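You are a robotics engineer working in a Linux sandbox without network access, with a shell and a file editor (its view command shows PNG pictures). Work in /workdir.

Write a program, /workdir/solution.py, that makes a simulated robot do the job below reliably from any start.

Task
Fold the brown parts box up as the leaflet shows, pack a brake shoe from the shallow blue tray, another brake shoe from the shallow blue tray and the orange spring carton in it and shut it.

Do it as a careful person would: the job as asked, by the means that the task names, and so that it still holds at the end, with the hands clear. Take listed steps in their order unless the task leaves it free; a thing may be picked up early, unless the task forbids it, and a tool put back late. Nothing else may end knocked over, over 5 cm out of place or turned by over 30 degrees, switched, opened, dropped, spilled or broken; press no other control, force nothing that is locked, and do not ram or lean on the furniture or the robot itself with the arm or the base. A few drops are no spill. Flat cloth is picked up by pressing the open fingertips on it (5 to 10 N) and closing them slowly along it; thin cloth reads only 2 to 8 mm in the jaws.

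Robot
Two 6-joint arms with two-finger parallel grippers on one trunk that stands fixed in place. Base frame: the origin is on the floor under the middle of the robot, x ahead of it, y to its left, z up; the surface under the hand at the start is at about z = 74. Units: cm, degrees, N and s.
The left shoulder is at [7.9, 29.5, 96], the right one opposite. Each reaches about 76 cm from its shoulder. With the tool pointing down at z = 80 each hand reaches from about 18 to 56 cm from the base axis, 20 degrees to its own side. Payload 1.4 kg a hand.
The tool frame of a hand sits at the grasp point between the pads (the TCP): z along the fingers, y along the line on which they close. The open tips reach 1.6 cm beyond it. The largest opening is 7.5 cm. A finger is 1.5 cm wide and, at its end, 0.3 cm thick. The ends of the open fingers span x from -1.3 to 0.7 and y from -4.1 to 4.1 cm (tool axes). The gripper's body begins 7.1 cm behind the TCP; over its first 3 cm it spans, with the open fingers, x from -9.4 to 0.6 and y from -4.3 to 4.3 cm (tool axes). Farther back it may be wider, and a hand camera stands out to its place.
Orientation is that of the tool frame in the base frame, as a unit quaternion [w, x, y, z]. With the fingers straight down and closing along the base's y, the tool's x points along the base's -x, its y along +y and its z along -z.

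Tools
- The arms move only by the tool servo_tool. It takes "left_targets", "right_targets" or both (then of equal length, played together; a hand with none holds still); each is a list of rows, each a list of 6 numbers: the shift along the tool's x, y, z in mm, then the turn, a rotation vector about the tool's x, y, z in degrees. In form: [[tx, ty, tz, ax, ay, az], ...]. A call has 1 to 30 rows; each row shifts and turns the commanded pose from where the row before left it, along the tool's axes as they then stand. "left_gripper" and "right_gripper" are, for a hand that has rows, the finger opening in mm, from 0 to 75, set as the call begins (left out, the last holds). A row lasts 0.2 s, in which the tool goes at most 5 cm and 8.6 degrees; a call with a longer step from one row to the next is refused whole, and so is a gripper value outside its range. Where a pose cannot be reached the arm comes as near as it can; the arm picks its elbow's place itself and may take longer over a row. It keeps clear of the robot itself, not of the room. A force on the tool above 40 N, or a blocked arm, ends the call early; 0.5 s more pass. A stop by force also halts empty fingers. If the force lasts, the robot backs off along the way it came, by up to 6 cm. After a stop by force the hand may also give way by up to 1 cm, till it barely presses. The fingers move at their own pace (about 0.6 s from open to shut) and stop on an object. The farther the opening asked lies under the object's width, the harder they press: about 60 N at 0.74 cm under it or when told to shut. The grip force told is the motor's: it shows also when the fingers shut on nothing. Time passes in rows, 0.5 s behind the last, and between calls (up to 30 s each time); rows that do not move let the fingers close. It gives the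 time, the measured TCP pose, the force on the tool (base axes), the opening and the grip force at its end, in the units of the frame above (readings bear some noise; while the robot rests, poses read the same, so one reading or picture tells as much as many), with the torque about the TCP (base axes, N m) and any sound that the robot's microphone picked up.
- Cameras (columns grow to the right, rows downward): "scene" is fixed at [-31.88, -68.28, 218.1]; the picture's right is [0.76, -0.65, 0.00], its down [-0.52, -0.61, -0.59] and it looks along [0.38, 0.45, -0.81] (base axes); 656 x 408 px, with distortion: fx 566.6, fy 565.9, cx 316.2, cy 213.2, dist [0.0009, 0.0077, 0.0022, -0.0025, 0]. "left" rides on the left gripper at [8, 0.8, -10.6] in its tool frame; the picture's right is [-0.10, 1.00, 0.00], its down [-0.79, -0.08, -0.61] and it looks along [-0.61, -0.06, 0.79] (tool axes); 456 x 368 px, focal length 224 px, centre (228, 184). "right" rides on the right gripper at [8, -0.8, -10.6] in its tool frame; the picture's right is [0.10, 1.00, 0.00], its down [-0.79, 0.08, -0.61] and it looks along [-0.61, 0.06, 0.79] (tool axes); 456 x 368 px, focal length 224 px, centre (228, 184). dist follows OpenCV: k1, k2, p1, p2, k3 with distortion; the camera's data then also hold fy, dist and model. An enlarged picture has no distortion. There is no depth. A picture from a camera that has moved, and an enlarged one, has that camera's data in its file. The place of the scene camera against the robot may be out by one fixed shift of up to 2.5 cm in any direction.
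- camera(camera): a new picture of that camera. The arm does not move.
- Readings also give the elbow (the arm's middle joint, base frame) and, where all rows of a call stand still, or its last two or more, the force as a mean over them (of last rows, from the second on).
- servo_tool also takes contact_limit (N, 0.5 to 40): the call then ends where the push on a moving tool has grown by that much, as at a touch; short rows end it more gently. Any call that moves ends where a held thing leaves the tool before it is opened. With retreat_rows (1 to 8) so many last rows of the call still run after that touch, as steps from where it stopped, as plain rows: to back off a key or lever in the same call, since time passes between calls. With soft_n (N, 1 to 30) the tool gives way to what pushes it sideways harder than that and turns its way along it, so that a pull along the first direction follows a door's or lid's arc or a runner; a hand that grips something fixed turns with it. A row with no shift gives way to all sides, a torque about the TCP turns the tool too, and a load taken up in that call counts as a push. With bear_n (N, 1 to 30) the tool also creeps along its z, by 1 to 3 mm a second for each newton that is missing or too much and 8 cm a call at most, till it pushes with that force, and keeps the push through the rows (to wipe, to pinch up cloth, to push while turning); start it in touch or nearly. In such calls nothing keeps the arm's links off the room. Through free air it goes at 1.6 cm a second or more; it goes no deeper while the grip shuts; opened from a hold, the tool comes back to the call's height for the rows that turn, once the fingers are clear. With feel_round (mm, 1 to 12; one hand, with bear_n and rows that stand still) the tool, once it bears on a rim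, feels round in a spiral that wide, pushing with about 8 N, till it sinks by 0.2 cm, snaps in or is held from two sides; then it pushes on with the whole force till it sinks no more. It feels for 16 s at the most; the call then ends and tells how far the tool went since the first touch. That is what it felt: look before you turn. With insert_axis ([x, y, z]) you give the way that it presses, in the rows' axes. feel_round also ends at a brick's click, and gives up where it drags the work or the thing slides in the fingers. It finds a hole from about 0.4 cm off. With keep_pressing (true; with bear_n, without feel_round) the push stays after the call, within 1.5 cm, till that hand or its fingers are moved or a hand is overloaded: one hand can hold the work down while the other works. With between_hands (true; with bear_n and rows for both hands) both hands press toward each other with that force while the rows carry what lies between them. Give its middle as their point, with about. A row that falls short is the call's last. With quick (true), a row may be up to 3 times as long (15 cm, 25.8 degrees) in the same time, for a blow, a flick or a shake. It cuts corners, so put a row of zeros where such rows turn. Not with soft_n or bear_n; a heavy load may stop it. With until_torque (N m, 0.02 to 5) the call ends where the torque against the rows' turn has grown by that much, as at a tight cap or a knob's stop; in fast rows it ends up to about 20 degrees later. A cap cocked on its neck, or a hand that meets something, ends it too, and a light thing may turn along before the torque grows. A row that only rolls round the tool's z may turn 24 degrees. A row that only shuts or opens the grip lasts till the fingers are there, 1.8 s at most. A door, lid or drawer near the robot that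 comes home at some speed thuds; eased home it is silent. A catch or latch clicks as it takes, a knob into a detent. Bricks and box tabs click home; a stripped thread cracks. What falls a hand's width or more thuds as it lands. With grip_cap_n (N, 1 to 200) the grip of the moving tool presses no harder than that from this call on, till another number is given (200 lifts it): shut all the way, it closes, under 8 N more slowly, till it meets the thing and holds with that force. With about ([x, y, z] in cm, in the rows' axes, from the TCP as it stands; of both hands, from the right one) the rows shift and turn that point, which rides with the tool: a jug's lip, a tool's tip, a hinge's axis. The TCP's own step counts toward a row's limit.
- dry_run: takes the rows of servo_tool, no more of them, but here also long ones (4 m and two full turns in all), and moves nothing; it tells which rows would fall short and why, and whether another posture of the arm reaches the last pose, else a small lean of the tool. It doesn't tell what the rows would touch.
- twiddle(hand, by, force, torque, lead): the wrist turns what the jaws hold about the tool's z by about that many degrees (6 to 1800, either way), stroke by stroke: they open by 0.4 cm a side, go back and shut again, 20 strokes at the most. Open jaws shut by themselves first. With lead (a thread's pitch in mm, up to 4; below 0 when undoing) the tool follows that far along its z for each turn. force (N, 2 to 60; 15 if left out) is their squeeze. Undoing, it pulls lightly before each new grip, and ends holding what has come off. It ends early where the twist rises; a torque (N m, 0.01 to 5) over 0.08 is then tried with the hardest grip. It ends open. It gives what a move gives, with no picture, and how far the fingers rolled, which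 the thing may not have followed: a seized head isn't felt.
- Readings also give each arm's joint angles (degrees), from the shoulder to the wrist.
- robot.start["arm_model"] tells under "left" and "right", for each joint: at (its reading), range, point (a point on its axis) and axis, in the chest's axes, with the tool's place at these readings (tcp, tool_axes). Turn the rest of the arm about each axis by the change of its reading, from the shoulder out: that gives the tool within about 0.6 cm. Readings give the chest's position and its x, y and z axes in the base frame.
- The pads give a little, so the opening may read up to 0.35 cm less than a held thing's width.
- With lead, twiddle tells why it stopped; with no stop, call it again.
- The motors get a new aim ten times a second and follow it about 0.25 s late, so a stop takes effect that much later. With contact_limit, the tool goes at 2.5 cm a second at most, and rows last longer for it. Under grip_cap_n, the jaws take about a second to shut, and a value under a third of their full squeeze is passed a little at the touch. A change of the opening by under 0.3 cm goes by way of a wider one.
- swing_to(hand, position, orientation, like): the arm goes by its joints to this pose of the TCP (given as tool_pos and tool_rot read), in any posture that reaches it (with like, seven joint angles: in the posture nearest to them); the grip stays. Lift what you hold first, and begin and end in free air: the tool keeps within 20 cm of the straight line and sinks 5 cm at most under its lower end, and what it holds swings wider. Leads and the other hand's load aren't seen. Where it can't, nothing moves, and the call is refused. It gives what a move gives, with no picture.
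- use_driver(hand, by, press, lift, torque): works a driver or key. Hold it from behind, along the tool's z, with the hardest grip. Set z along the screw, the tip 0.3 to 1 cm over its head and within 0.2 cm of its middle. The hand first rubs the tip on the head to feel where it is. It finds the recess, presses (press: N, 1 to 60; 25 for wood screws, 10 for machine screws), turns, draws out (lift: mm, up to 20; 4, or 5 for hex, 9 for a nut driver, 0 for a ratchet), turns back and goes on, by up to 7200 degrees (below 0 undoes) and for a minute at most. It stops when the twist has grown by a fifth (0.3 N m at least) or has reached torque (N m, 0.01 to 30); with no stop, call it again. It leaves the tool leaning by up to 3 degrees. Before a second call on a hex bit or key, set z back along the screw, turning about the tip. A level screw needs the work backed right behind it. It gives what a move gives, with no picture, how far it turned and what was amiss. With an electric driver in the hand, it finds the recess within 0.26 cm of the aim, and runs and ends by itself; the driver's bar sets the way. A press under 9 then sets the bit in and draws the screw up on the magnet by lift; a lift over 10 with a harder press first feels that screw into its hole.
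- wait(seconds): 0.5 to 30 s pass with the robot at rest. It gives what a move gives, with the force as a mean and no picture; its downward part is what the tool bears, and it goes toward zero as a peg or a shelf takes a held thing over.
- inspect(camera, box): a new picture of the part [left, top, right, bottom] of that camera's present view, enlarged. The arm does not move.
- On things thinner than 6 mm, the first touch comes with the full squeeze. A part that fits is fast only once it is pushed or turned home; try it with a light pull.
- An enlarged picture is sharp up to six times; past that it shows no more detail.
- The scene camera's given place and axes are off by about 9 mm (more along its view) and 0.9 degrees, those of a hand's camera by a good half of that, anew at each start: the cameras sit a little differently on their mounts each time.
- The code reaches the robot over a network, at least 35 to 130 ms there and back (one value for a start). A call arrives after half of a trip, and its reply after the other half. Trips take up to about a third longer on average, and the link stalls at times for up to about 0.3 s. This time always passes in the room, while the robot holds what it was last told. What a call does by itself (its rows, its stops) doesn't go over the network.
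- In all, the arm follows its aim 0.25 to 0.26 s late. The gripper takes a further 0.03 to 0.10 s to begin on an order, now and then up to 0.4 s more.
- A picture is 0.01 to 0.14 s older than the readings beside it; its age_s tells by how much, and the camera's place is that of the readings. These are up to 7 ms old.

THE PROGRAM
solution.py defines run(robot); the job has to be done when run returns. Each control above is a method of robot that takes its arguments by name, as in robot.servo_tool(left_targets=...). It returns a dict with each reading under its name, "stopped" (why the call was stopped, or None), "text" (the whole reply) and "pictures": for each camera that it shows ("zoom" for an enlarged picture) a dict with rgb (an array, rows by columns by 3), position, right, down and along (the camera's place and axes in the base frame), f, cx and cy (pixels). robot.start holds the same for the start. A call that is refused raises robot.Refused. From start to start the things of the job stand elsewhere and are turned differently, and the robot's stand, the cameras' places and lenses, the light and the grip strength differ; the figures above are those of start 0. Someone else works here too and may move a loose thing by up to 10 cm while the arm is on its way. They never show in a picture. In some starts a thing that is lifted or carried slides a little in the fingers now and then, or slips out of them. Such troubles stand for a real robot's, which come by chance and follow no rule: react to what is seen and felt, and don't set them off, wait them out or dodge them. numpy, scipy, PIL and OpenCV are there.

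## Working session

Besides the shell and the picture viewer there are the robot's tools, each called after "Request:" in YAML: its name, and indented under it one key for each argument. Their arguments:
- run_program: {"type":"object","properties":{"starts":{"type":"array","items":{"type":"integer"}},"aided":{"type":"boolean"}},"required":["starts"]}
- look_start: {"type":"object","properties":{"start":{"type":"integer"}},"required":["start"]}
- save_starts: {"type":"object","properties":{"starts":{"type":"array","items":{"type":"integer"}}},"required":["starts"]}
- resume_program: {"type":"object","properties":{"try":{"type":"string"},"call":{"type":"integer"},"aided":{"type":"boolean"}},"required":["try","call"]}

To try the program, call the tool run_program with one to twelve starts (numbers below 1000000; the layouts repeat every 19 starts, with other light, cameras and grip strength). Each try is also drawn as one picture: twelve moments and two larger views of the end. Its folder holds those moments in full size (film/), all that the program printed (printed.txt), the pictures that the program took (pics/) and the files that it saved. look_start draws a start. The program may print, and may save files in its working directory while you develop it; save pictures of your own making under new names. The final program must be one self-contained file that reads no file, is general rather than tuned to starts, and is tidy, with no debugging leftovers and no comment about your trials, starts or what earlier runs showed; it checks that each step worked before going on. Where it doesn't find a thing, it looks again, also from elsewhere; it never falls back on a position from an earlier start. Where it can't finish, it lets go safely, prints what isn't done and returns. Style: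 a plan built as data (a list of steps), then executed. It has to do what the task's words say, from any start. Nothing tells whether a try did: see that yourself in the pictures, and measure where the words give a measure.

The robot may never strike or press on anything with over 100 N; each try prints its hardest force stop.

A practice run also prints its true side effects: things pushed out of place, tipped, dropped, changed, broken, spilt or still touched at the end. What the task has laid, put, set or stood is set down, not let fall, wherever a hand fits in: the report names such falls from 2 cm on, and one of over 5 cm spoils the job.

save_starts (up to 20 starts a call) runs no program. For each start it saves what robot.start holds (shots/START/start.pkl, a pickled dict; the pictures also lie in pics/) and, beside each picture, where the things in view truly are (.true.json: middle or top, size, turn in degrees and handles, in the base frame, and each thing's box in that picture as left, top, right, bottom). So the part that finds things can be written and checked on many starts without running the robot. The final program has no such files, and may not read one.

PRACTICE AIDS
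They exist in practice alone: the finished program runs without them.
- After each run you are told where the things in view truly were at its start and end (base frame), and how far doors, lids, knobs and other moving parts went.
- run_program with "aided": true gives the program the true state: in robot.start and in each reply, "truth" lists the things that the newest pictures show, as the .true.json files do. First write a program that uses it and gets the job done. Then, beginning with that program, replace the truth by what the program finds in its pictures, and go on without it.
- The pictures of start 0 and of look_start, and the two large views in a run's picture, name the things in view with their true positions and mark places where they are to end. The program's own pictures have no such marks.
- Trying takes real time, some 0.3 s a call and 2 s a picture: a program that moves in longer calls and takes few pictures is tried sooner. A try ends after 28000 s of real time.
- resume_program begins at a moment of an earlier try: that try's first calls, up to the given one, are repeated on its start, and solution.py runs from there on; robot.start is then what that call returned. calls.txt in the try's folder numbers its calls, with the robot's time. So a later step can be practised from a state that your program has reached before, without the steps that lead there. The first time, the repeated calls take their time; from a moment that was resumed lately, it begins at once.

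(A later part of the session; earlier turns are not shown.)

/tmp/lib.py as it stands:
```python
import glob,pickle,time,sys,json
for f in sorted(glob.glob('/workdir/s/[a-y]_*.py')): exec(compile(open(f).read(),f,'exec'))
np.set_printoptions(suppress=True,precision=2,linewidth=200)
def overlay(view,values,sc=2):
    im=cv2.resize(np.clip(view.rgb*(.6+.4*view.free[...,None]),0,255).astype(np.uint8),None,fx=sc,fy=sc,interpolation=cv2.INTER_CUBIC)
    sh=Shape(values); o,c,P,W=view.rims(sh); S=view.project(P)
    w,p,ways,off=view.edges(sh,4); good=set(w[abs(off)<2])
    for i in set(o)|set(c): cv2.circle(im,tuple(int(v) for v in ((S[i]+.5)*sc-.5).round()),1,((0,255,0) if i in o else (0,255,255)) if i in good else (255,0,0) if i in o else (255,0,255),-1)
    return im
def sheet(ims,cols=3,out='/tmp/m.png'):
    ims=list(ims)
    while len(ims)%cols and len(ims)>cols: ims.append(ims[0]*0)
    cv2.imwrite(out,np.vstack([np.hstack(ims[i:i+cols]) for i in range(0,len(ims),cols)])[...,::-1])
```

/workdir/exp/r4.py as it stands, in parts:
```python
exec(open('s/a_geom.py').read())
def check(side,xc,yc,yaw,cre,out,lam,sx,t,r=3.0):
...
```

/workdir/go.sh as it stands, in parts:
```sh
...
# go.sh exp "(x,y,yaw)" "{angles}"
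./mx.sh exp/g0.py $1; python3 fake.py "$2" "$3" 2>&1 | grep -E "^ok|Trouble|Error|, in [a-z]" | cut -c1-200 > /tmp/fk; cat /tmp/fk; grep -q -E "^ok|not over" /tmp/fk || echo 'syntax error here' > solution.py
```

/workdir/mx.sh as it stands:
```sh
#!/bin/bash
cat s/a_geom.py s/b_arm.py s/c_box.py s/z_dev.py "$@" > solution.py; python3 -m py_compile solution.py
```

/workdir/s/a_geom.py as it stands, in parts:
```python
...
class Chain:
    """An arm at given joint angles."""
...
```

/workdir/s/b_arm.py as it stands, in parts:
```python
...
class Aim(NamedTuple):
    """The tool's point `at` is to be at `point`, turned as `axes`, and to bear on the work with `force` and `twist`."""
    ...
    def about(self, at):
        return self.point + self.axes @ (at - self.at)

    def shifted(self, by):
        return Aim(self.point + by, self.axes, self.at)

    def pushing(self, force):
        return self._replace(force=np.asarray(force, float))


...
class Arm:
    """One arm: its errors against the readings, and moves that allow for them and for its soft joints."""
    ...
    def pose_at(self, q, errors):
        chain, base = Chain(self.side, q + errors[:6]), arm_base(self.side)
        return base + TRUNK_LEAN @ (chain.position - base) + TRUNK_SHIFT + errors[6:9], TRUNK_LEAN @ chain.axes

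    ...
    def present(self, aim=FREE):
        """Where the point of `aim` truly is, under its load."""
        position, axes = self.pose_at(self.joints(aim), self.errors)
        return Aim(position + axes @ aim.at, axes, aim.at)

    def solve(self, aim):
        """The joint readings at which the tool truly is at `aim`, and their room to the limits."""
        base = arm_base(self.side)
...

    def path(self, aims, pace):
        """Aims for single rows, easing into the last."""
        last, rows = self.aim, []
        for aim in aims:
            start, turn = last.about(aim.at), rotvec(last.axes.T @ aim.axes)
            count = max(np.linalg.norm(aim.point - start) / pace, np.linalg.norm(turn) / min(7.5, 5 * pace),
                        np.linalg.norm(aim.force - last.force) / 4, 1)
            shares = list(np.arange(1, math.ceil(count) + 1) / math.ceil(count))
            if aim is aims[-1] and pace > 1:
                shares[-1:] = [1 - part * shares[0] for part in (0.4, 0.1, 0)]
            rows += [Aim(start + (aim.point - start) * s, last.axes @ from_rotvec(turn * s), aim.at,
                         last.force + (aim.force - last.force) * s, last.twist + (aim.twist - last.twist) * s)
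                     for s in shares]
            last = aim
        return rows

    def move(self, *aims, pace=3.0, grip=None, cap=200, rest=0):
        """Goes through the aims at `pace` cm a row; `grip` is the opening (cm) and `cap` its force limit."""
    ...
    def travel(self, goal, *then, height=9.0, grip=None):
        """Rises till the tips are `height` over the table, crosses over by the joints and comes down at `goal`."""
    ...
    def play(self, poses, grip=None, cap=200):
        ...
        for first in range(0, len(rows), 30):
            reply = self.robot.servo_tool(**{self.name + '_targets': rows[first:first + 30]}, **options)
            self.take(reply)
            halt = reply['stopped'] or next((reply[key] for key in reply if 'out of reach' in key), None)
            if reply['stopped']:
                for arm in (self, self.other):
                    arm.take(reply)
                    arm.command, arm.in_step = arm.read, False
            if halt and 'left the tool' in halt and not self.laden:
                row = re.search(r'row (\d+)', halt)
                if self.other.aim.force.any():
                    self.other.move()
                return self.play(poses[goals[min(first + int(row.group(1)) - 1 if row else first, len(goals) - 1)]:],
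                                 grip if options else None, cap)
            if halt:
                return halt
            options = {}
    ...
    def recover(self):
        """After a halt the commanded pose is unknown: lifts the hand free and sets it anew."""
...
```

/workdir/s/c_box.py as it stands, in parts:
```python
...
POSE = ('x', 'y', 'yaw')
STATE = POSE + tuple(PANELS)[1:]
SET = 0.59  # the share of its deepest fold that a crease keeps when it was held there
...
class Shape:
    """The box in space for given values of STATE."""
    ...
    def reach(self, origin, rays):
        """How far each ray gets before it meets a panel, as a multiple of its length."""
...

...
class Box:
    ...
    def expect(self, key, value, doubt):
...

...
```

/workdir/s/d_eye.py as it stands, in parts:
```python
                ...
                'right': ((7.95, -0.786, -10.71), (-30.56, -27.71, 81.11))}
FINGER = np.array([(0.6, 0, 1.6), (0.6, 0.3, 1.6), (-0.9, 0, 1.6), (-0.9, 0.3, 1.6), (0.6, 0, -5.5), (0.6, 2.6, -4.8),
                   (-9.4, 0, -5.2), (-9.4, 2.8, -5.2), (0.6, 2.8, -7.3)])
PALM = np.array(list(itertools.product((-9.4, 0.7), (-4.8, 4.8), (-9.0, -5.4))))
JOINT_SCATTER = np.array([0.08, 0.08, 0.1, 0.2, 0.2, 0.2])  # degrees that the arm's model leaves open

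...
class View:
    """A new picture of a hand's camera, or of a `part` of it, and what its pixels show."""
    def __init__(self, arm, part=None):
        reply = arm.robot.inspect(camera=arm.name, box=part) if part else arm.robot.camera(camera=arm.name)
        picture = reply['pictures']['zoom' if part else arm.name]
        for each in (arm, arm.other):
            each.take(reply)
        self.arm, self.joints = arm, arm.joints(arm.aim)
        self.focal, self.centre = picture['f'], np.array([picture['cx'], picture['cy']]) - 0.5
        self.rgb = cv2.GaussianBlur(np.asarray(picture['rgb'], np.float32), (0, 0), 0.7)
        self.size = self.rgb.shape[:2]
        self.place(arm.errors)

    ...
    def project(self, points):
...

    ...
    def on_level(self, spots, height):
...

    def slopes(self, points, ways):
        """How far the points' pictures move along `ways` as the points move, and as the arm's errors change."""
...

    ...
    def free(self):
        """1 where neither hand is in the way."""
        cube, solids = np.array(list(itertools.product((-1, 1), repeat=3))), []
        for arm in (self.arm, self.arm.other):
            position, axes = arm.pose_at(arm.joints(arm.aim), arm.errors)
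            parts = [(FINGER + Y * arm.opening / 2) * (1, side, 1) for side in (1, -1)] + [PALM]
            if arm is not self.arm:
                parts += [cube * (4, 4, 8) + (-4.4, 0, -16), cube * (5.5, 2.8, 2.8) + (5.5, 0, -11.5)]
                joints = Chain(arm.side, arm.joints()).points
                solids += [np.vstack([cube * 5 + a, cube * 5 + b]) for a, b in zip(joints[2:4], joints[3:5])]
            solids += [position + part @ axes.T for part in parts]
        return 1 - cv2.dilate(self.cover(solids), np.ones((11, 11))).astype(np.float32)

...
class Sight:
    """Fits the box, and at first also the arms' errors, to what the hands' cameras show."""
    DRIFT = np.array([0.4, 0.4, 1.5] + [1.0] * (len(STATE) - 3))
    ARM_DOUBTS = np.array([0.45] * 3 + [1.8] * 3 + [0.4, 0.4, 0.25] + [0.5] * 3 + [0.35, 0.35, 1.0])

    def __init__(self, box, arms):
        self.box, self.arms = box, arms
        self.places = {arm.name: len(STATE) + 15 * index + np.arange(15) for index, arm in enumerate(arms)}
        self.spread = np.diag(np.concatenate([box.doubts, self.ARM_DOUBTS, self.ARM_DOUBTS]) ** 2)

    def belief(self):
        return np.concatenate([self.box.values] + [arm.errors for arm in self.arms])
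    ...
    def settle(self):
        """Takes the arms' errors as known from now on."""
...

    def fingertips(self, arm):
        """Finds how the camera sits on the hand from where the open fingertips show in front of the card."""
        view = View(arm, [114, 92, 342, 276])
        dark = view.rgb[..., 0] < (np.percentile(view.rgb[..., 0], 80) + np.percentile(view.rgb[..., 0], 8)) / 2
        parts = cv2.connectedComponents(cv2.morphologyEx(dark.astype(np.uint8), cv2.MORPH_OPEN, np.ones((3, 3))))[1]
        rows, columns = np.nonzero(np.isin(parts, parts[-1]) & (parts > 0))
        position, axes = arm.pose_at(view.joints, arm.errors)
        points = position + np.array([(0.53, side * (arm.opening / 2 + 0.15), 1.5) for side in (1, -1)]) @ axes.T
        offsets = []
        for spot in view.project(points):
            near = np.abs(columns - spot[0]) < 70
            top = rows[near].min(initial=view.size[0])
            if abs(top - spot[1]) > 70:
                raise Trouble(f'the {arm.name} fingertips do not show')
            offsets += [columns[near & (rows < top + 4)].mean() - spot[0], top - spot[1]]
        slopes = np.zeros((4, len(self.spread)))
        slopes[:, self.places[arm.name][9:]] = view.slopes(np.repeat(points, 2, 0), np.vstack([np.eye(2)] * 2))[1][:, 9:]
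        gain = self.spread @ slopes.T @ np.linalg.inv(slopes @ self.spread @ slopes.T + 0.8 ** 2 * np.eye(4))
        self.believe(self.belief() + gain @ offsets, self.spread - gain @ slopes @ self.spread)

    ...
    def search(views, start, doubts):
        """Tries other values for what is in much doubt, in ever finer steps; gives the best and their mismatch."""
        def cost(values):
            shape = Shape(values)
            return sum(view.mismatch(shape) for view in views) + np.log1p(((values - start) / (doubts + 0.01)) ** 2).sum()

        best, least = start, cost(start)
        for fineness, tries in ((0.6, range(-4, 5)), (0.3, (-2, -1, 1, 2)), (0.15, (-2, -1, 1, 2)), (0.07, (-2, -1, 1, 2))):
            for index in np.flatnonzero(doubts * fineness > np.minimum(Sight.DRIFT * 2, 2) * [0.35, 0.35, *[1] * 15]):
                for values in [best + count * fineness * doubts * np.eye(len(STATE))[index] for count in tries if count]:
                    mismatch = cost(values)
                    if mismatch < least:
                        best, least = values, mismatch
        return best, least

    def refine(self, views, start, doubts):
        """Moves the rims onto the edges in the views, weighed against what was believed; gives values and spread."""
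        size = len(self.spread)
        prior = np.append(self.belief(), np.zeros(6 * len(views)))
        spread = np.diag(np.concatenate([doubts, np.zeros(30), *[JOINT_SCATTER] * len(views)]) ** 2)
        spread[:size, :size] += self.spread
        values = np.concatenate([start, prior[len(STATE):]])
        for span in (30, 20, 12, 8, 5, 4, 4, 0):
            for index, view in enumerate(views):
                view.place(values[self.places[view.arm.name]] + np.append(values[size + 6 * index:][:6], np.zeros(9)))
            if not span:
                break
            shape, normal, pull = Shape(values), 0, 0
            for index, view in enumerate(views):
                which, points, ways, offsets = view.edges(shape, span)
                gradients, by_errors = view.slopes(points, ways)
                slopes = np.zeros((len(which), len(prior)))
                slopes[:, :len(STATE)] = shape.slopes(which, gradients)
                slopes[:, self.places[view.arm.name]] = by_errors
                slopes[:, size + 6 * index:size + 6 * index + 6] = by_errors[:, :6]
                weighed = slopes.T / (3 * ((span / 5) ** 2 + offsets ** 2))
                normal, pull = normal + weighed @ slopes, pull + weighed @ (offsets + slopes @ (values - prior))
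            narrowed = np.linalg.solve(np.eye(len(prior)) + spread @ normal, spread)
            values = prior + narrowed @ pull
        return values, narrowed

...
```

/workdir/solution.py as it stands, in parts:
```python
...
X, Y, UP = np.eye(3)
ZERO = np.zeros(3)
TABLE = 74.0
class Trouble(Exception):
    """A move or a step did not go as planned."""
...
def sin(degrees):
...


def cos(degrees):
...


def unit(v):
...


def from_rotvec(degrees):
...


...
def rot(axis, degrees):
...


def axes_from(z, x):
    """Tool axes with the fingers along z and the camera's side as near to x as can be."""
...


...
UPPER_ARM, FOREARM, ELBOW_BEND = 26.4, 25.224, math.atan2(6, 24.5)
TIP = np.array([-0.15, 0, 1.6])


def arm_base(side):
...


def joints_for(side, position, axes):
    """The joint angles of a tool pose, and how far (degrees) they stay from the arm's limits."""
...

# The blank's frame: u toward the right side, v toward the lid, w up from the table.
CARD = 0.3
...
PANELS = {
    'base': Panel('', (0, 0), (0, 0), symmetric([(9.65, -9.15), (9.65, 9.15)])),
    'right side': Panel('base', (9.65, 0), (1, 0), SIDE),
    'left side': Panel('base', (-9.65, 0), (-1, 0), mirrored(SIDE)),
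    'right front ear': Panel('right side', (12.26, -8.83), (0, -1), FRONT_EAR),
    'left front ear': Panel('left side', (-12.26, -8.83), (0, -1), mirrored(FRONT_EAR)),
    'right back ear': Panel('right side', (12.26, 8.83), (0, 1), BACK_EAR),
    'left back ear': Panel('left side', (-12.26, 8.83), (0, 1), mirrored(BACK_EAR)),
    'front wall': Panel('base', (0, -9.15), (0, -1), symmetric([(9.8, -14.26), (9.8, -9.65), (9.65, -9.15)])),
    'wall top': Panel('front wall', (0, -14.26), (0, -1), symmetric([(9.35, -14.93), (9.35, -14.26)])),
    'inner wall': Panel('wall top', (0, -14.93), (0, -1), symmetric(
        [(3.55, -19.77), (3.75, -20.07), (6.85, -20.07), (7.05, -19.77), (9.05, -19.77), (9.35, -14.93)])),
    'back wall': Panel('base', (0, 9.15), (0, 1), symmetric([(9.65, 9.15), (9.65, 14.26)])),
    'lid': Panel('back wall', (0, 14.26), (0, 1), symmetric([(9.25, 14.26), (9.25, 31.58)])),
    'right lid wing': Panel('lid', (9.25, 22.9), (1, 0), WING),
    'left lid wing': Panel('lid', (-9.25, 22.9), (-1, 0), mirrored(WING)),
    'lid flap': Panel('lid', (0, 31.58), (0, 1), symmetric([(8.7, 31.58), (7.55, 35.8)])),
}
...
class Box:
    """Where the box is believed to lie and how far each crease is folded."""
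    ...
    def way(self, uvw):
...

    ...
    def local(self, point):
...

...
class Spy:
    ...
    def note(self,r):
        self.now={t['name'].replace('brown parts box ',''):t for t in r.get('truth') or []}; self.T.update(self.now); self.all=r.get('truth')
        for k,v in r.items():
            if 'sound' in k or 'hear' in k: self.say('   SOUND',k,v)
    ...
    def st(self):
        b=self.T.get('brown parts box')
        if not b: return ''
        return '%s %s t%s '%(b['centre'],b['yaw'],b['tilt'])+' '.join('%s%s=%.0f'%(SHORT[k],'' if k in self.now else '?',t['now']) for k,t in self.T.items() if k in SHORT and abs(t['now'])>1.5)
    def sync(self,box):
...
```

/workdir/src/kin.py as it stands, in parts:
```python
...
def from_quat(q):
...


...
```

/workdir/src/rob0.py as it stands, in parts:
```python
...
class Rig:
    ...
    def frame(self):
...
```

```bash
cd /workdir && python3 - <<'E'
s=open('s/d_eye.py').read()
i=s.index("        dark = view.rgb[..., 0] < (np"); j=s.index("        slopes = np.zeros((4, len")
s=s[:i]+'''        position, axes = arm.pose_at(view.joints, arm.errors)
        points = position + np.array([(0.53, side * (arm.opening / 2 + 0.15), 1.5) for side in (1, -1)]) @ axes.T
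        offsets = []
        for spot in view.project(points):
            left, top = np.maximum(spot - 75, 0).astype(int)
            window = view.rgb[top:top + 180, left:left + 150].max(axis=2)
            dark = window < np.percentile(window, (1, 80)).mean()
            parts = cv2.connectedComponents(cv2.morphologyEx(dark.astype(np.uint8), cv2.MORPH_OPEN, np.ones((3, 3))))[1]
            rows, columns = np.nonzero(parts == 1 + np.argmax(np.bincount(parts[-1], minlength=2)[1:]))
            if rows.size < 200 or rows.min() == 0 or np.sum(rows < rows.min() + 12) > 260:
                raise Trouble(f'the {arm.name} fingertips do not show')
            offsets += [left + columns[rows < rows.min() + 4].mean() - spot[0], top + rows.min() - spot[1]]
'''+s[j:]
i=s.index("        best, least = start, cost(start)"); j=s.index("    def refine")
s=s[:i]+'''        best, least = start, cost(start)
        moves = [(index, step * (1, 1, 3)[index], 2) for step in (4, 2, 1, 0.5) for index in range(3) if step < doubts[0]]
        folds = [(index, 4, int(doubts[index] * 0.6)) for index in range(3, len(STATE)) if doubts[index] > 5]
        for index, step, count in moves + folds + moves[-6:]:
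            for values in best + np.outer(np.arange(-count, count + 1) * step, np.eye(len(STATE))[index]):
                mismatch = cost(values) if index < 3 or -40 * ('ear' in STATE[index]) - 3 < values[index] < 110 else least
                if mismatch < least:
                    best, least = values, mismatch
        return best, least

'''+s[j:]
s=s.replace("weighed = slopes.T / (3 * ((span / 5) ** 2 + offsets ** 2))","weighed = slopes.T / (2 + 2 * (5 * offsets / span) ** 2)")
s=s.replace("    DRIFT = np.array([0.4, 0.4, 1.5] + [1.0] * (len(STATE) - 3))\n","")
open('s/d_eye.py','w').write(s)
s=open('s/b_arm.py').read()
s=s.replace('''    def path(self, aims, pace):''','''    def reaches(self, *aims, room=3.0):
        """Whether the joints allow the aims and the hand stays clear of the robot's own shelf."""
        for aim in aims:
            x, y, z = (aim.about(ZERO) + HAND @ aim.axes.T).T
            if self.solve(aim)[1] < room or np.any((x < 17.3) & (np.abs(y) < 48) & (z > 80.5) & (z < 96)):
                return False
        return True

    def path(self, aims, pace):''')
s=s.replace('''TIP = np.array([-0.15, 0, 1.6])
''','''
# The hand's shape, in the tool's frame.
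TIP = np.array([-0.15, 0, 1.6])
CUBE = np.array(list(itertools.product((-1, 1), repeat=3)))
FINGER = np.array([(0.6, 0, 1.6), (0.6, 0.3, 1.6), (-0.9, 0, 1.6), (-0.9, 0.3, 1.6), (0.6, 0, -5.5), (0.6, 2.6, -4.8),
                   (-9.4, 0, -5.2), (-9.4, 2.8, -5.2), (0.6, 2.8, -7.3)])
PALM = CUBE * (5.05, 4.8, 1.8) + (-4.35, 0, -7.2)
WRIST = CUBE * (3.3, 3.3, 7) + (-4.4, 0, -14)
CAMERA = CUBE * (5, 2.5, 2.5) + (5.5, 0, -11.5)
HAND = np.vstack([PALM, WRIST, CAMERA])
''')
open('s/b_arm.py','w').write(s)
s=open('s/d_eye.py').read()
i=s.index("FINGER = "); j=s.index("JOINT_SCATTER")
s=s[:i]+s[j:]
s=s.replace("cube, solids = np.array(list(itertools.product((-1, 1), repeat=3))), []","solids = []").replace("[cube * (4, 4, 8) + (-4.4, 0, -16), cube * (5.5, 2.8, 2.8) + (5.5, 0, -11.5)]","[WRIST, CAMERA]").replace("cube * 5","CUBE * 5")
open('s/d_eye.py','w').write(s)
E
cat > s/e_job.py <<'E'


# ---------------------------------------------------------------- the workplace

class Bench:
    """The two arms, the box and the sight of it."""

    def __init__(self, robot):
        self.robot, self.box = robot, Box()
        self.arms = self.left, self.right = Arm(robot, 'left'), Arm(robot, 'right')
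        self.left.other, self.right.other = self.right, self.left
        self.sight = Sight(self.box, self.arms)
        self.found_x = None

    def look(self, *arms):
        """Brings the belief about the box up to date; gives how far it had moved."""
        before = self.box.values[:3].copy()
        views = [View(arm) for arm in arms or self.arms]
        folded = np.abs(self.box.values[3:]) > 8
        for doubts in ([0.6, 0.6, 2, *(0.3 + 2 * folded)], [6, 6, 15, *(1 + 9 * folded)]):
            if self.sight.fit(views, np.maximum(self.box.doubts, doubts)):
                return np.linalg.norm((self.box.values[:3] - before) / (1, 1, 4))
        raise Trouble('the box does not look as it should')

    def hover(self, arm, aim_now, grip=None):
        """Goes to a place over the box and looks, till the box has stayed where it was."""
        for _ in range(4):
            arm.travel(aim_now(), grip=grip)
            if self.look() < 1.5:
                return
        raise Trouble('the box does not lie still')

    def watch(self):
        """Takes the right hand out of the way, to where its camera sees the whole box."""
        tip = np.array([31, -13, TABLE + 20])
        toward = unit((self.box.place(ZERO) - tip) * (1, 1, 0) + 15 * Y)
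        self.right.travel(Aim(tip, axes_from(toward * sin(24) - UP * cos(24), -toward)), grip=7.5)

    def hold(self, arm, spot, z, push, x=-UP, grip=7.5):
        """Presses the blank onto the table with the fingertips."""
        down = self.box.aim((*spot, CARD), z, x)
        arm.travel(down.shifted(0.6 * UP), grip=grip)
        arm.move(down.pushing(-3 * UP), down.pushing(-push * UP), pace=0.12)

    @staticmethod
    def lift_off(arm, by):
        arm.move(arm.aim.pushing(ZERO), arm.aim.shifted(UP * by))

    def let_go(self):
        for arm in self.arms:
            arm.recover()


class Step:
    """A part of the job, which `act` does and `done` checks."""

    def __init__(self, bench, **settings):
        self.bench, self.box, self.left, self.right = bench, bench.box, bench.left, bench.right
        self.finished = False
        vars(self).update(settings)

    def done(self):
        return self.finished

    def wait(self, seconds):
        self.bench.robot.wait(seconds=seconds)


class FindBox(Step):
    LOOKOUTS = [(30, 16), (30, 34), (40, 24), (30, 50), (32, 2)]

    def act(self):
        self.right.travel(Aim(np.array([30, -24, TABLE + 24]), axes_from(-UP, -X)), grip=7.5)
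        views = []
        for x, y in self.LOOKOUTS:
            self.left.travel(Aim(np.array([x, y, TABLE + 28]), axes_from(-UP, -X)), grip=7.5)
            views.append(View(self.left))
            if len(views) > 1 and self.match(views):
                self.bench.found_x, self.finished = self.box['x'], True
                return

    def match(self, views):
        """Tries the blank at every turn on the card that lies within reach."""
        card = np.vstack([view.on_level(np.argwhere(cv2.erode(view.card, np.ones((25, 25))) > 0)[:, ::-1], TABLE)
                          for view in views])
        card = card[np.linalg.norm(card - arm_base(1), axis=1) < 70]
        if len(card) < 500:
            return False
        doubts, guesses = np.array([6, 6, 15] + [0] * (len(STATE) - 3)), []
        for yaw in range(-180, 180, 15):
            middle = np.median(card, axis=0) - rot(UP, yaw) @ (0, 7, 0)
            guesses.append(np.array([*middle[:2], yaw, *self.box.values[3:]]))
        guesses.sort(key=lambda values: sum(view.mismatch(Shape(values)) for view in views))
        self.box.values = min((Sight.search(views, guess, doubts) for guess in guesses[:6]), key=lambda fit: fit[1])[0]
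        return self.bench.sight.fit(views, doubts)


class Calibrate(Step):
    """Learns how an arm and its camera differ from their readings, from views of the box in many postures."""
    POSTURES = [(0, 0, 0, 18), (0, 0, 25, 10), (0, 30, 5, 14), (-45, 0, -15, 16), (-85, 0, 0, 12), (-85, 35, 0, 14),
                (-85, -35, 0, 14), (0, -30, 5, 14), (0, 0, -15, 20), (45, 0, 20, 16), (80, 0, 0, 12), (80, 35, 0, 14),
                (80, -35, 0, 14)]

    def act(self):
        arm = getattr(self.bench, self.hand)
        if arm is self.right:
            self.left.travel(self.box.aim((-4, 22, 20), -UP - 0.3 * Y, -X), grip=7.5)
        over = self.box.place((0, self.over, 5))
        over[0] = max(over[0] - 3, 29)
        arm.travel(Aim(over, axes_from(-UP, self.camera)), grip=7.5)
        self.bench.sight.fingertips(arm)
        seen = 0
        for turn, sway, nod, height in self.POSTURES:
            axes = rot(UP, turn * arm.side + self.turned) @ axes_from(-UP, -X) @ rot(X, sway) @ rot(Y, -nod)
            sight = axes @ (-0.3, 0, 1)
            camera = self.box.place((0, self.middle, 0)) + sight * (height + 12) / sight[2]
            aims = [Aim(camera + shift * X + back * arm.side * Y, axes, np.array([8, 0, -10.7]))
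                    for back in (0, 5, 10) for shift in (0, 4, -4, 8, 12)]
            aim = next((aim for aim in aims if arm.reaches(aim, room=6) and self.clear(aim)), None)
            if aim:
                arm.travel(aim)
                try:
                    self.bench.look(arm)
                    seen += 1
                except Trouble:
                    continue
        self.finished = seen >= 6
        self.bench.watch()
        if self.finished and arm is self.right:
            self.bench.sight.settle()

    def clear(self, aim):
        """Whether the hand stays over the part of the table where the blank was found."""
        x, _, z = (aim.about(ZERO) + np.vstack([HAND, TIP]) @ aim.axes.T).T
        return x.max() < max(self.bench.found_x + 14, 46) and z.min() > TABLE + 8


# ---------------------------------------------------------------- folding with one hand

class Crease(Step):
    """Work of the left hand on a panel that is hinged to a part lying flat on the table."""
    lean = ZERO

    def __init__(self, bench, **settings):
        super().__init__(bench, **settings)
        panel = PANELS[self.panel]
        self.out = np.array([*panel.out, 0.0])
        self.depth = float(np.max((np.array(panel.outline) - panel.crease) @ panel.out))
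        self.spot = np.array([*panel.crease, 0.0]) + self.along
        self.outer = np.sign(axes_from(-UP, self.camera)[:, 1] @ self.out)
        self.held_at = 0.0

    def aim(self, out, up, tilt=0, finger=0, down=0, inward=0):
        """The tips `out` from the crease, pointing outward by `tilt`; `finger` moves the point toward the outer one."""
        return self.box.aim(self.spot + self.out * out + UP * up, self.out * sin(tilt) - UP * cos(tilt) + self.lean,
                            self.camera, TIP + Y * self.outer * finger, -down * UP - inward * self.out)

    def tips(self):
        offset = self.box.local(self.left.present(self.left.aim).point) - self.spot
        return offset @ self.out, offset[2]

    def hover(self):
        self.bench.hover(self.left, lambda: self.aim(1, 9), grip=6.5)

    def stroke(self):
        """Pins the crease with one fingertip, clamps the panel's edge with the other and rolls the edge up."""
        arm, aim, angle = self.left, self.aim, max(self.box[self.panel], 0)
        span, start, top = self.depth * cos(angle), -2.3, 50
        squeeze, push, inward = (14, 16, 2.5) if angle < 10 else (11, 13, 0)
        while top > 30 and arm.solve(aim(0.1, 0.25, top, -span / 2, 10))[1] < 1.5:
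            top -= 1
        arm.move(aim(span / 2, 1.2 + self.depth * sin(angle), start), grip=span + 1.6)
        arm.move(aim(span / 2, 0.7, start), pace=1)
        arm.move(aim(span / 2, 0.12, start, down=3), pace=0.12, rest=1)
        arm.move(grip=span - 0.1)
        arm.move(aim(0.1, 0.25, start, -arm.opening / 2, push, inward), pace=1)
        arm.move(grip=span - 2, cap=squeeze, rest=1)
        inner = -arm.opening / 2
        self.box.expect(self.panel, angle + 15, 12)
        arm.move(*[aim(0.1, 0.25, tilt, inner, min(push + 2, 7.5 / sin(tilt)), inward * max(0, 1 - tilt / 30))
                   for tilt in np.linspace(2, top, 5)], pace=0.9)
        arm.move(aim(0.1, 0.25, top - 24, inner, 13), pace=1.4)
        arm.move(aim(0.1, 0.25, top - 24, inner, 2), aim(span / 2 - 1.5, self.depth + 1, top - 34), grip=span + 1)

    def gather(self):
        """Shuts the jaws on a panel that stands a little, which sets it upright between them."""
        arm, aim, angle = self.left, self.aim, self.box[self.panel]
        span = self.depth * cos(angle)
        arm.move(aim(span / 2, self.depth * sin(angle) + 1.2, -2), grip=span + 1.4)
        arm.move(aim(span / 2, 0.2, -2, down=2), pace=1.2)
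        arm.move(grip=0, cap=30, rest=1)
        for _ in range(5):
            if arm.opening > 0.6:
                out, up = self.tips()
                arm.move(aim(out / 2, up + 0.5, down=4), pace=1)
        arm.move(grip=0)
        arm.move(aim(0, self.tips()[1] - 0.3, down=4), pace=1)

    def take(self):
        """Grips a panel that stands well."""
        arm, angle = self.left, self.box[self.panel]
        height = np.interp(angle, (48, 62), (1.1, 1.7))
        edge, inner = self.depth * cos(angle), height * cos(angle)
        arm.move(self.aim((edge + inner) / 2, self.depth + 1.2), grip=abs(edge - inner) + 2.4)
        arm.move(self.aim((edge + inner) / 2, height * sin(angle) + 0.2), pace=1.5)
        arm.move(grip=0, rest=1)

    def grip(self):
        (self.gather if self.box[self.panel] < 45 else self.take)()
        self.held_at = self.tips()[1] - CARD / 2
        self.box.expect(self.panel, max(self.box[self.panel], 50), 10)

    def carry(self, place):
        """Draws the box over the table by the gripped panel, but not far toward the table's near edge."""
        x, y, yaw = place
        for key, value, doubt in zip(POSE, (max(x, self.bench.found_x - 6), y, yaw), (1.5, 1.5, 5)):
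            self.box.expect(key, value, doubt)
        self.left.move(self.aim(0, self.held_at + 0.25), pace=1.5)

    def roll(self, peak, moment, seconds):
        """Turns the gripped panel about its crease to `peak` and back; the box slides to where the wrist allows that."""
        def turned(tilt, down, twist, slide):
            aim = self.aim(slide - self.held_at * sin(tilt), CARD / 2 + self.held_at * cos(tilt), tilt, down=down)
            return aim._replace(twist=self.box.way(np.cross(self.out, UP)) * twist)

        top, slide = peak - 90, 0
        while slide < self.slide and self.left.solve(turned(top + 6, 5, moment, slide))[1] < 1:
            slide += 0.5
        while top > 20 and self.left.solve(turned(top, 9 * moment, moment, slide))[1] < 1:
            top -= 1
        self.box.expect(self.panel, max(self.box[self.panel], SET * (top + 90)), 12)
        self.box.doubt(POSE, 1.5)
        self.left.move(*[turned(top * share, 2 + (9 * moment - 2) * share ** 2, moment * (0.25 + 0.75 * share),
                                slide * min(1, 1.8 * share)) for share in np.linspace(0, 1, 10)[1:]], pace=1.4, rest=1)
        self.wait(seconds)
        self.left.move(*[turned(top * share, 2 + 2 * share, 0.4 * share, slide * min(1, 1.8 * share))
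                         for share in np.linspace(1, 0, 9)[1:]], pace=1.5)

    def release(self):
        self.left.move(self.aim(0, self.held_at + 0.5), self.aim(0, 8), grip=3, pace=1.5)


class Crack(Crease):
    """Breaks a crease in, so that its panel stands off the table."""

    def done(self):
        return self.box[self.panel] >= self.least

    def act(self):
        self.hover()
        for _ in range(5):
            if not self.done():
                self.stroke()
                self.hover()


class Fetch(Crack):
    """Raises a panel and draws the box by it to a `place`."""
    least = 28

    def done(self):
        return self.finished

    def act(self):
        self.hover()
        for _ in range(6):
            if self.box[self.panel] >= self.least:
                self.grip()
                self.carry(self.place)
                self.release()
                self.hover()
                self.finished = True
                return
            self.stroke()
            self.hover()


class FoldUp(Crease):
    """Folds a panel so far over that it springs back to upright."""
    peak = 154

    def done(self):
        return self.box[self.panel] >= 86

    def act(self):
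        self.hover()
        for _ in range(10):
            if self.done():
                return
            if self.box[self.panel] < 28:
                self.stroke()
            else:
                self.grip()
                self.carry(self.place)
                if 1.2 < self.held_at < 2.3:
                    self.roll(self.peak, self.moment, 8)
                    self.peak = min(self.peak + 3, 162)
                else:
                    self.roll(118, 0.4, 0.5)
                self.carry(self.leave)
                self.release()
            self.hover()
E
cat > s/p_plan.py <<'E'


# ---------------------------------------------------------------- the plan

PLAN = [
    ('find the box', FindBox, {}),
    ('calibrate the left arm', Calibrate, dict(hand='left', over=8, middle=6, camera=-X, turned=0)),
    ('draw the box to the working place', Fetch, dict(panel='right side', along=ZERO, camera=Y, place=(39, 22, 0))),
    ('fold up the left side', FoldUp, dict(panel='left side', along=ZERO, camera=Y, moment=0.85, slide=14,
                                           place=(38.5, 22, 0), leave=(36, 22, 0))),
    ('fold up the right side', FoldUp, dict(panel='right side', along=-4 * Y, camera=Y, moment=0.85, slide=2,
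                                            place=(34, 20, 10), leave=(37, 22, 0))),
    ('calibrate the right arm', Calibrate, dict(hand='right', over=-15, middle=-8, camera=-Y, turned=45)),
    ('break in the inner wall', Crack, dict(panel='inner wall', along=ZERO, camera=-X, least=12)),
]
ATTEMPTS = 4


def carry_out(bench, what, step):
    for _ in range(ATTEMPTS):
        try:
            if not step.done():
                step.act()
            if step.done():
                return True
        except (Trouble, bench.robot.Refused) as trouble:
            print(f'{what}: {trouble}')
            bench.let_go()
    return False


def run(robot):
    bench = Bench(robot)
    for index, (what, kind, settings) in enumerate(PLAN):
        if not carry_out(bench, what, kind(bench, **settings)):
            bench.let_go()
            print('Not done: ' + '; '.join(step[0] for step in PLAN[index:]))
            return
    print('The box is folded, packed and shut.')
E
python3 - <<'E'
s=open('/workdir/s/e_job.py').read()
s=s.replace('''    least = 28

    def done(self):
        return self.finished
''','''    least = 28

    def done(self):
        return self.finished or self.box['x'] > self.place[0] - 1
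''')
open('/workdir/s/e_job.py','w').write(s)
E
cat > s/z_dev.py <<'E'


import pickle,time,traceback,base64,zlib
np.set_printoptions(suppress=True,precision=1,linewidth=200)
SHORT={'x':'x','y':'y','yaw':'yaw','right side':'RS','left side':'LS','right front ear':'rfe','left front ear':'lfe','right back ear':'rbe','left back ear':'lbe','front wall':'FW','wall top':'WT','inner wall':'IW','back wall':'BW','lid':'LID','right lid wing':'rw','left lid wing':'lw','lid flap':'flap'}
class Spy:
    def __init__(self,robot):
        self.r=robot; self.start=robot.start; self.Refused=robot.Refused; self.T={}; self.n=CALL0; self.log=open('log.txt','w'); self.data=[]; self.pics=[]; self.note(robot.start)
    def note(self,r):
        self.last=r
        self.now={t['name'].replace('brown parts box ',''):t for t in r.get('truth') or []}; self.T.update(self.now); self.all=r.get('truth') or []
        if r.get('heard'): self.say('   HEARD',r['heard'])
    def say(self,*a):
        print('[%d]'%self.n,*[round(x,2) if isinstance(x,float) else x for x in a],file=self.log,flush=True)
    def __getattr__(self,k):
        f=getattr(self.r,k)
        def g(**kw):
            r=f(**kw); self.n+=k!='dry_run'; self.note(r)
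            if k in ('camera','inspect'): self.pics.append(r)
            if r.get('stopped') and 'left the tool' not in r['stopped']: self.say('   STOP',r['stopped'][:100],where())
            return r
        return g
    def truth(self):
        T=self.T; b=T.get('brown parts box')
        if not b: return None
        piv={'back wall':(0,9.15),'front wall':(0,-9.15),'left side':(-9.65,0),'right side':(9.65,0)}
        r=sum((complex(*T[k]['pivot'][:2])-complex(*b['centre'][:2]))*complex(*piv[k]).conjugate() for k in piv if k in self.now)
        yaw=float(np.clip(np.degrees(np.angle(r)),b['yaw']-.5,b['yaw']+.5)) if r else b['yaw']
        return np.array([*b['centre'][:2],yaw]+[T.get(k,{}).get('now',0) for k in STATE[3:]])
    def st(self,keys=None):
        t=self.truth()
        if t is None: return ''
        return '%s t%s '%(t[:3],self.T['brown parts box']['tilt'])+' '.join('%s%s=%.0f'%(SHORT[k],'' if k in self.now else '?',v) for k,v in zip(STATE[3:],t[3:]) if (SHORT[k] in keys.split() if keys else abs(v)>1.5))
def where(tb=None):
    return '>'.join('%s:%d'%(f.name,f.lineno) for f in (tb or traceback.extract_stack()) if 'solution' in f.filename and f.name not in ('g','where','run','carry_out','play','wrap','<module>'))
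def state(b):
    return dict(arms=[{k:v for k,v in vars(a).items() if k not in ('robot','other','reply','aim')}|dict(aim=tuple(a.aim)) for a in b.arms],values=b.box.values.copy(),doubts=b.box.doubts.copy(),spread=b.sight.spread.copy(),
        bench={k:v for k,v in vars(b).items() if k not in ('robot','box','arms','left','right','sight')})
def restore(b,s):
    for a,d in zip(b.arms,s['arms']): vars(a).update(d); a.aim=Aim(*d['aim'])
    b.box.values,b.box.doubts,b.sight.spread=s['values'].copy(),s['doubts'].copy(),s['spread'].copy(); vars(b).update(s['bench'])
def after(cls,name,fn):
    old=getattr(cls,name)
    def wrap(s,*a,**k):
        r=old(s,*a,**k); fn(s,r,*a); return r
    setattr(cls,name,wrap)
def run(robot):
    global spy,print
    spy=Spy(robot); bench=Bench(spy); t0=time.time(); shown=np.zeros(17); P=print
    if SAVED: restore(bench,pickle.loads(zlib.decompress(base64.b64decode(SAVED))))
    fit0=Sight.fit
    def fit(s,views,doubts):
        pre=pickle.dumps(state(bench)); ok=fit0(s,views,doubts); t=spy.truth(); v=bench.box.values
        spy.data.append(dict(n=spy.n,state=pre,replies=[{k:({c:dict(p,rgb=cv2.imencode('.png',p['rgb'])[1]) for c,p in x.items()} if k=='pictures' else x) for k,x in r.items()} for r in spy.pics[-len(views):]],doubts=doubts,truth=t,fresh=[k in spy.now or k in POSE for k in STATE],ok=ok))
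        e=v-t if t is not None else 0*v
        ch=[i for i in range(3,17) if abs(v[i]-shown[i])>2.5 or (abs(e[i])>3 and STATE[i] in spy.now)]; shown[ch]=v[ch]
        spy.say('  look' if ok else '  LOOK FAILED',v[:3],'' if t is None else 'e%s'%e[:3],*['%s=%.0f'%(SHORT[STATE[i]],v[i])+('(%+.0f)'%e[i] if abs(e[i])>1.5 else '') for i in ch],'q%.2f,%.2f,%d'%s.quality)
        return ok
    Sight.fit=fit
    after(Crease,'grip',lambda s,r:spy.say('   held',s.held_at))
    exec(HOOKS,globals())
    states={}
    try:
        for index,(what,kind,settings) in list(enumerate(PLAN))[FIRST:LAST]:
            states[index]=(spy.n,pickle.dumps(state(bench))); spy.say('STEP',index,what,'t=%.0f/%.0f'%(spy.last['time'],time.time()-t0))
            step=kind(bench,**settings); act=step.act
            def logged():
                try: act()
                except Exception as e: spy.say('TROUBLE',str(e)[:200],where(traceback.extract_tb(e.__traceback__)),spy.st()); raise (KeyboardInterrupt if STRICT else e)
            step.act=logged
            if not carry_out(bench,what,step): spy.say('FAILED',what); break
        else: states[index+1]=(spy.n,pickle.dumps(state(bench))); spy.say('ALL DONE')
    except KeyboardInterrupt: pass
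    except Exception: spy.say(traceback.format_exc()[-900:])
    spy.camera(camera='scene'); spy.say('END',spy.st(),'t=%.0f/%.0f'%(spy.last['time'],time.time()-t0))
    pickle.dump(states,open('states.pkl','wb')); pickle.dump(spy.data,open('looks.pkl','wb'))
    print(' '*3000)
E
cat > b.py <<'E'
#!/usr/bin/env python3
"""b.py [final] | [last=N] [from=TRY:STEP] [strict] [hooks=file]"""
import sys,glob,pickle,base64,zlib,py_compile
A=dict((a.split('=')+[''])[:2] for a in sys.argv[1:])
src=''.join(open(f).read() for f in sorted(glob.glob('/workdir/s/[a-y]_*.py')))
if 'final' not in A:
    first,call,saved=0,0,None
    if 'from' in A:
        t,first=A['from'].split(':'); first=int(first); d=glob.glob(f'/workdir/runs/{t}*')[0]
        call,saved=pickle.load(open(d+'/states.pkl','rb'))[first]; saved=base64.b64encode(zlib.compress(saved)); print(d.split('/')[-1],'call',call)
        first=int(A.get('step',first))
    src+=open('/workdir/s/z_dev.py').read()+f"\nFIRST,LAST,CALL0,STRICT={first},{A.get('last')},{call},{'strict' in A}\nSAVED={saved!r}\nHOOKS={open(A['hooks']).read() if 'hooks' in A else ''!r}\n"
open(A.get('out','/workdir/solution.py'),'w').write(src); py_compile.compile(A.get('out','/workdir/solution.py'),doraise=True)
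E
chmod +x b.py
cat > fake.py <<'E'
"""offline check of reach on all layouts: a robot that follows every command, a sight that sees what is expected"""
exec(open('/tmp/lib.py').read()); import traceback
BOX=[(37,21,15),(30,16,-7),(38.5,23.3,3),(34.9,12.5,-13),(35.9,16.4,-12),(27.2,23.4,-19),(35.8,14.8,21),(30.8,20.2,7),(37.4,15,16),(33.6,25.7,12),(30,10.1,13),(45.2,24.9,31),(33.1,17.9,-4),(28.9,23.2,-20),(25.9,13.6,-1),(28.7,26.6,19),(34.6,24.8,-34),(37.9,22.6,8),(40.8,26.2,1)]
class Fake:
    Refused=KeyError
    def __init__(s,n): s.start=pickle.load(open(f'shots/{n}/start.pkl','rb')); s.r=dict(s.start); s.r['stopped']=None; s.n=0
    def wait(s,**k): return s.r
    swing_to=wait
    def servo_tool(s,**k):
        s.n+=1
        for h in ('left','right'):
            w,x,y,z=s.r[h+'_tool_rot']; R=Rotation.from_quat([x,y,z,w]); p=np.array(s.r[h+'_tool_pos'],float)
            for row in k.get(h+'_targets',[]):
                p=p+R.apply(row[:3])/10; R=R*Rotation.from_rotvec(row[3:],degrees=True)
                x,y,z=(p+R.apply(HAND)).T; m=x[(abs(y)<46)&(z>83)&(z<93)].min(initial=99); room=joints_for(1 if h=='left' else -1,p,R.as_matrix())[1]
                if m<16.5 or room<0:
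                    key=('guard' if m<16.5 else 'joint',h,s.what,[f.name+':%d'%f.lineno for f in traceback.extract_stack()][3:-3][-1:][0] if 1 else 0); s.warn[key]=min(s.warn.get(key,99),round(float(m if m<16.5 else room),1))
            x,y,z,w=R.as_quat(); s.r[h+'_tool_rot']=[w,x,y,z]; s.r[h+'_tool_pos']=p
            if h+'_gripper' in k: s.r[h+'_opening']=max(.2,k[h+'_gripper']/10)
        return s.r
looks=[0]
def look(s,*a): looks[0]+=1; return 0
Bench.look=look; Sight.fingertips=lambda s,a:0; View=lambda *a:0; g0=Crease.gather
def gather(s): g0(s); s.left.move(s.aim(0,1.8))
Crease.gather=gather
for n in eval(sys.argv[1]):
    def match(s,v): s.box.values[:3]=BOX[n]; return True
    FindBox.match=match; rb=Fake(n); rb.warn={}; b=Bench(rb); o=[]
    for what,kind,st in PLAN:
        rb.what=what; looks[0]=0
        if kind.__name__=='Pack': continue
        try:
            step=kind(b,**st)
            def go():
                if not step.done(): step.act()
            go()
            if kind is Calibrate: o.append(looks[0])
            if not step.done(): o.append('NOT DONE '+what)
        except Trouble as e: o.append((what,str(e),[f.name+':%d'%f.lineno for f in traceback.extract_tb(e.__traceback__)][2:-1])); break
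    print(n,rb.n,*o,rb.warn or '')
E
cp /tmp/lib.py lib.py; python3 fake.py "range(19)" | cut -c1-330
```

```text
Traceback (most recent call last):
  File "/workdir/fake.py", line 36, in <module>
    go()
    ~~^^
  File "/workdir/fake.py", line 35, in go
    if not step.done(): step.act()
                        ~~~~~~~~^^
  File "/workdir/s/e_job.py", line 73, in act
    self.right.travel(Aim(np.array([30, -24, TABLE + 24]), axes_from(-UP, -X)), grip=7.5)
    ~~~~~~~~~~~~~~~~~^^^^^^^^^^^^^^^^^^^^^^^^^^^^^^^^^^^^^^^^^^^^^^^^^^^^^^^^^^^^^^^^^^^^
  File "/workdir/s/b_arm.py", line 129, in travel
    self.move(ends[0], *between, ends[1], goal, *then, grip=grip)
    ~~~~~~~~~^^^^^^^^^^^^^^^^^^^^^^^^^^^^^^^^^^^^^^^^^^^^^^^^^^^^
  File "/workdir/s/b_arm.py", line 109, in move
    halt = self.play(poses, grip, cap)
  File "/workdir/s/b_arm.py", line 145, in play
    reply = self.robot.servo_tool(**{self.name + '_targets': rows[first:first + 30]}, **options)
  File "/workdir/fake.py", line 15, in servo_tool
    x,y,z=(p+R.apply(HAND)).T; m=x[(abs(y)<46)&(z>83)&(z<93)].min(initial=99); room=joints_for(1 if h=='left' else -1,p,R.as_matrix())[1]
                     ^^^^
NameError: name 'HAND' is not defined
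```

```bash
cd /workdir && python3 - <<'E'
s=open('s/a_geom.py').read()
s=s.replace('''TIP = np.array([-0.15, 0, 1.6])
''','''
# The hand's shape, in the tool's frame.
TIP = np.array([-0.15, 0, 1.6])
CUBE = np.array(list(itertools.product((-1, 1), repeat=3)))
FINGER = np.array([(0.6, 0, 1.6), (0.6, 0.3, 1.6), (-0.9, 0, 1.6), (-0.9, 0.3, 1.6), (0.6, 0, -5.5), (0.6, 2.6, -4.8),
                   (-9.4, 0, -5.2), (-9.4, 2.8, -5.2), (0.6, 2.8, -7.3)])
PALM = CUBE * (5.05, 4.8, 1.8) + (-4.35, 0, -7.2)
WRIST = CUBE * (3.3, 3.3, 7) + (-4.4, 0, -14)
CAMERA = CUBE * (5, 2.5, 2.5) + (5.5, 0, -11.5)
HAND = np.vstack([PALM, WRIST, CAMERA])
''')
open('s/a_geom.py','w').write(s)
E
python3 fake.py "range(19)" | cut -c1-330
```

```text
0 1 ('find the box', 'the left hand cannot reach its place', ['act:76', 'travel:129']) 
1 1 ('find the box', 'the left hand cannot reach its place', ['act:76', 'travel:129']) 
2 1 ('find the box', 'the left hand cannot reach its place', ['act:76', 'travel:129']) 
3 1 ('find the box', 'the left hand cannot reach its place', ['act:76', 'travel:129']) 
4 1 ('find the box', 'the left hand cannot reach its place', ['act:76', 'travel:129']) 
5 1 ('find the box', 'the left hand cannot reach its place', ['act:76', 'travel:129']) 
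6 1 ('find the box', 'the left hand cannot reach its place', ['act:76', 'travel:129']) 
7 1 ('find the box', 'the left hand cannot reach its place', ['act:76', 'travel:129']) 
8 1 ('find the box', 'the left hand cannot reach its place', ['act:76', 'travel:129']) 
9 1 ('find the box', 'the left hand cannot reach its place', ['act:76', 'travel:129']) 
10 1 ('find the box', 'the left hand cannot reach its place', ['act:76', 'travel:129']) 
11 1 ('find the box', 'the left hand cannot reach its place', ['act:76', 'travel:129']) 
12 1 ('find the box', 'the left hand cannot reach its place', ['act:76', 'travel:129']) 
13 1 ('find the box', 'the left hand cannot reach its place', ['act:76', 'travel:129']) 
14 1 ('find the box', 'the left hand cannot reach its place', ['act:76', 'travel:129']) 
15 1 ('find the box', 'the left hand cannot reach its place', ['act:76', 'travel:129']) 
16 1 ('find the box', 'the left hand cannot reach its place', ['act:76', 'travel:129']) 
17 1 ('find the box', 'the left hand cannot reach its place', ['act:76', 'travel:129']) 
18 1 ('find the box', 'the left hand cannot reach its place', ['act:76', 'travel:129']) 
```

```bash
cd /workdir && cat > /tmp/t5.py <<'E'
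exec(open('/tmp/lib.py').read())
for z in (92,96,98,100,102):
    print(z,[round(joints_for(1,np.array([x,y,z+1.6]),axes_from(-UP,-X))[1]) for x,y in [(30, 16), (30, 34), (40, 24), (30, 50), (32, 2),(25,25),(35,25)]])
E
python3 /tmp/t5.py; sed -i 's/TABLE + 28\]), axes_from(-UP, -X))/TABLE + 23]), axes_from(-UP, -X))/; s/\[30, -24, TABLE + 24\]/[30, -24, TABLE + 20]/; s/(40, 24), (30, 50)/(36, 24), (30, 50)/' s/e_job.py; python3 fake.py "range(19)" | cut -c1-330
```

```text
92 [22, 23, 16, 20, 13, 22, 21]
96 [13, 13, 7, 11, 4, 13, 12]
98 [8, 9, 2, 6, -1, 9, 7]
100 [3, 4, -3, 2, -7, 4, 2]
102 [-1, 0, -9, -3, -15, -1, -3]
0 118 10 6 
1 119 11 6 
2 103 10 7 
3 118 10 6 
4 118 10 6 
5 119 11 6 {('guard', 'left', 'draw the box to the working place', 'stroke:180'): 14.9}
6 119 11 6 
7 119 11 6 
8 118 10 6 
9 119 11 6 
10 118 11 6 
11 101 10 6 
12 119 11 6 
13 119 11 6 {('guard', 'left', 'draw the box to the working place', 'stroke:180'): 16.4}
14 116 8 6 {('guard', 'left', 'draw the box to the working place', 'stroke:180'): 16.1}
15 118 11 6 
16 118 10 6 
17 119 10 7 
18 103 10 7 
```

```bash
cd /workdir && python3 - <<'E'
s=open('s/b_arm.py').read()
i=s.index("        for aim in aims:\n            x, y, z"); j=s.index("    def path(")
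s=s[:i]+'''        for aim in aims:
            q, spare = self.solve(aim)
            x, y, z = np.vstack([aim.about(ZERO) + HAND @ aim.axes.T, Chain(self.side, q).points[3] + 3 * CUBE]).T
            if spare < room or np.any((x < 17.3) & (np.abs(y) < 48) & (z > 80.5) & (z < 95)):
                return False
        return True

'''+s[j:]
open('s/b_arm.py','w').write(s)
s=open('s/e_job.py').read()
s=s.replace("while top > 30 and arm.solve(aim(0.1, 0.25, top, -span / 2, 10))[1] < 1.5:","while top > 25 and not arm.reaches(aim(0.1, -1.5, top, -span / 2, 10), room=1.5):")
s=s.replace("for back in (0, 5, 10) for","for back in (0, 5, 10, 15) for")
open('s/e_job.py','w').write(s)
E
sed -i 's/middle=-8/middle=-11/' s/p_plan.py; python3 fake.py "[0,5,11,13,14]" | cut -c1-330; ./b.py strict
```

```text
0 120 10 8 
5 121 11 8 {('guard', 'left', 'draw the box to the working place', 'stroke:180'): 16.5}
11 22 10 ('fold up the left side', 'the left hand cannot reach its place', ['act:291', 'stroke:180']) 
13 121 11 8 
14 120 10 8 {('guard', 'left', 'draw the box to the working place', 'stroke:180'): 16.1}
```

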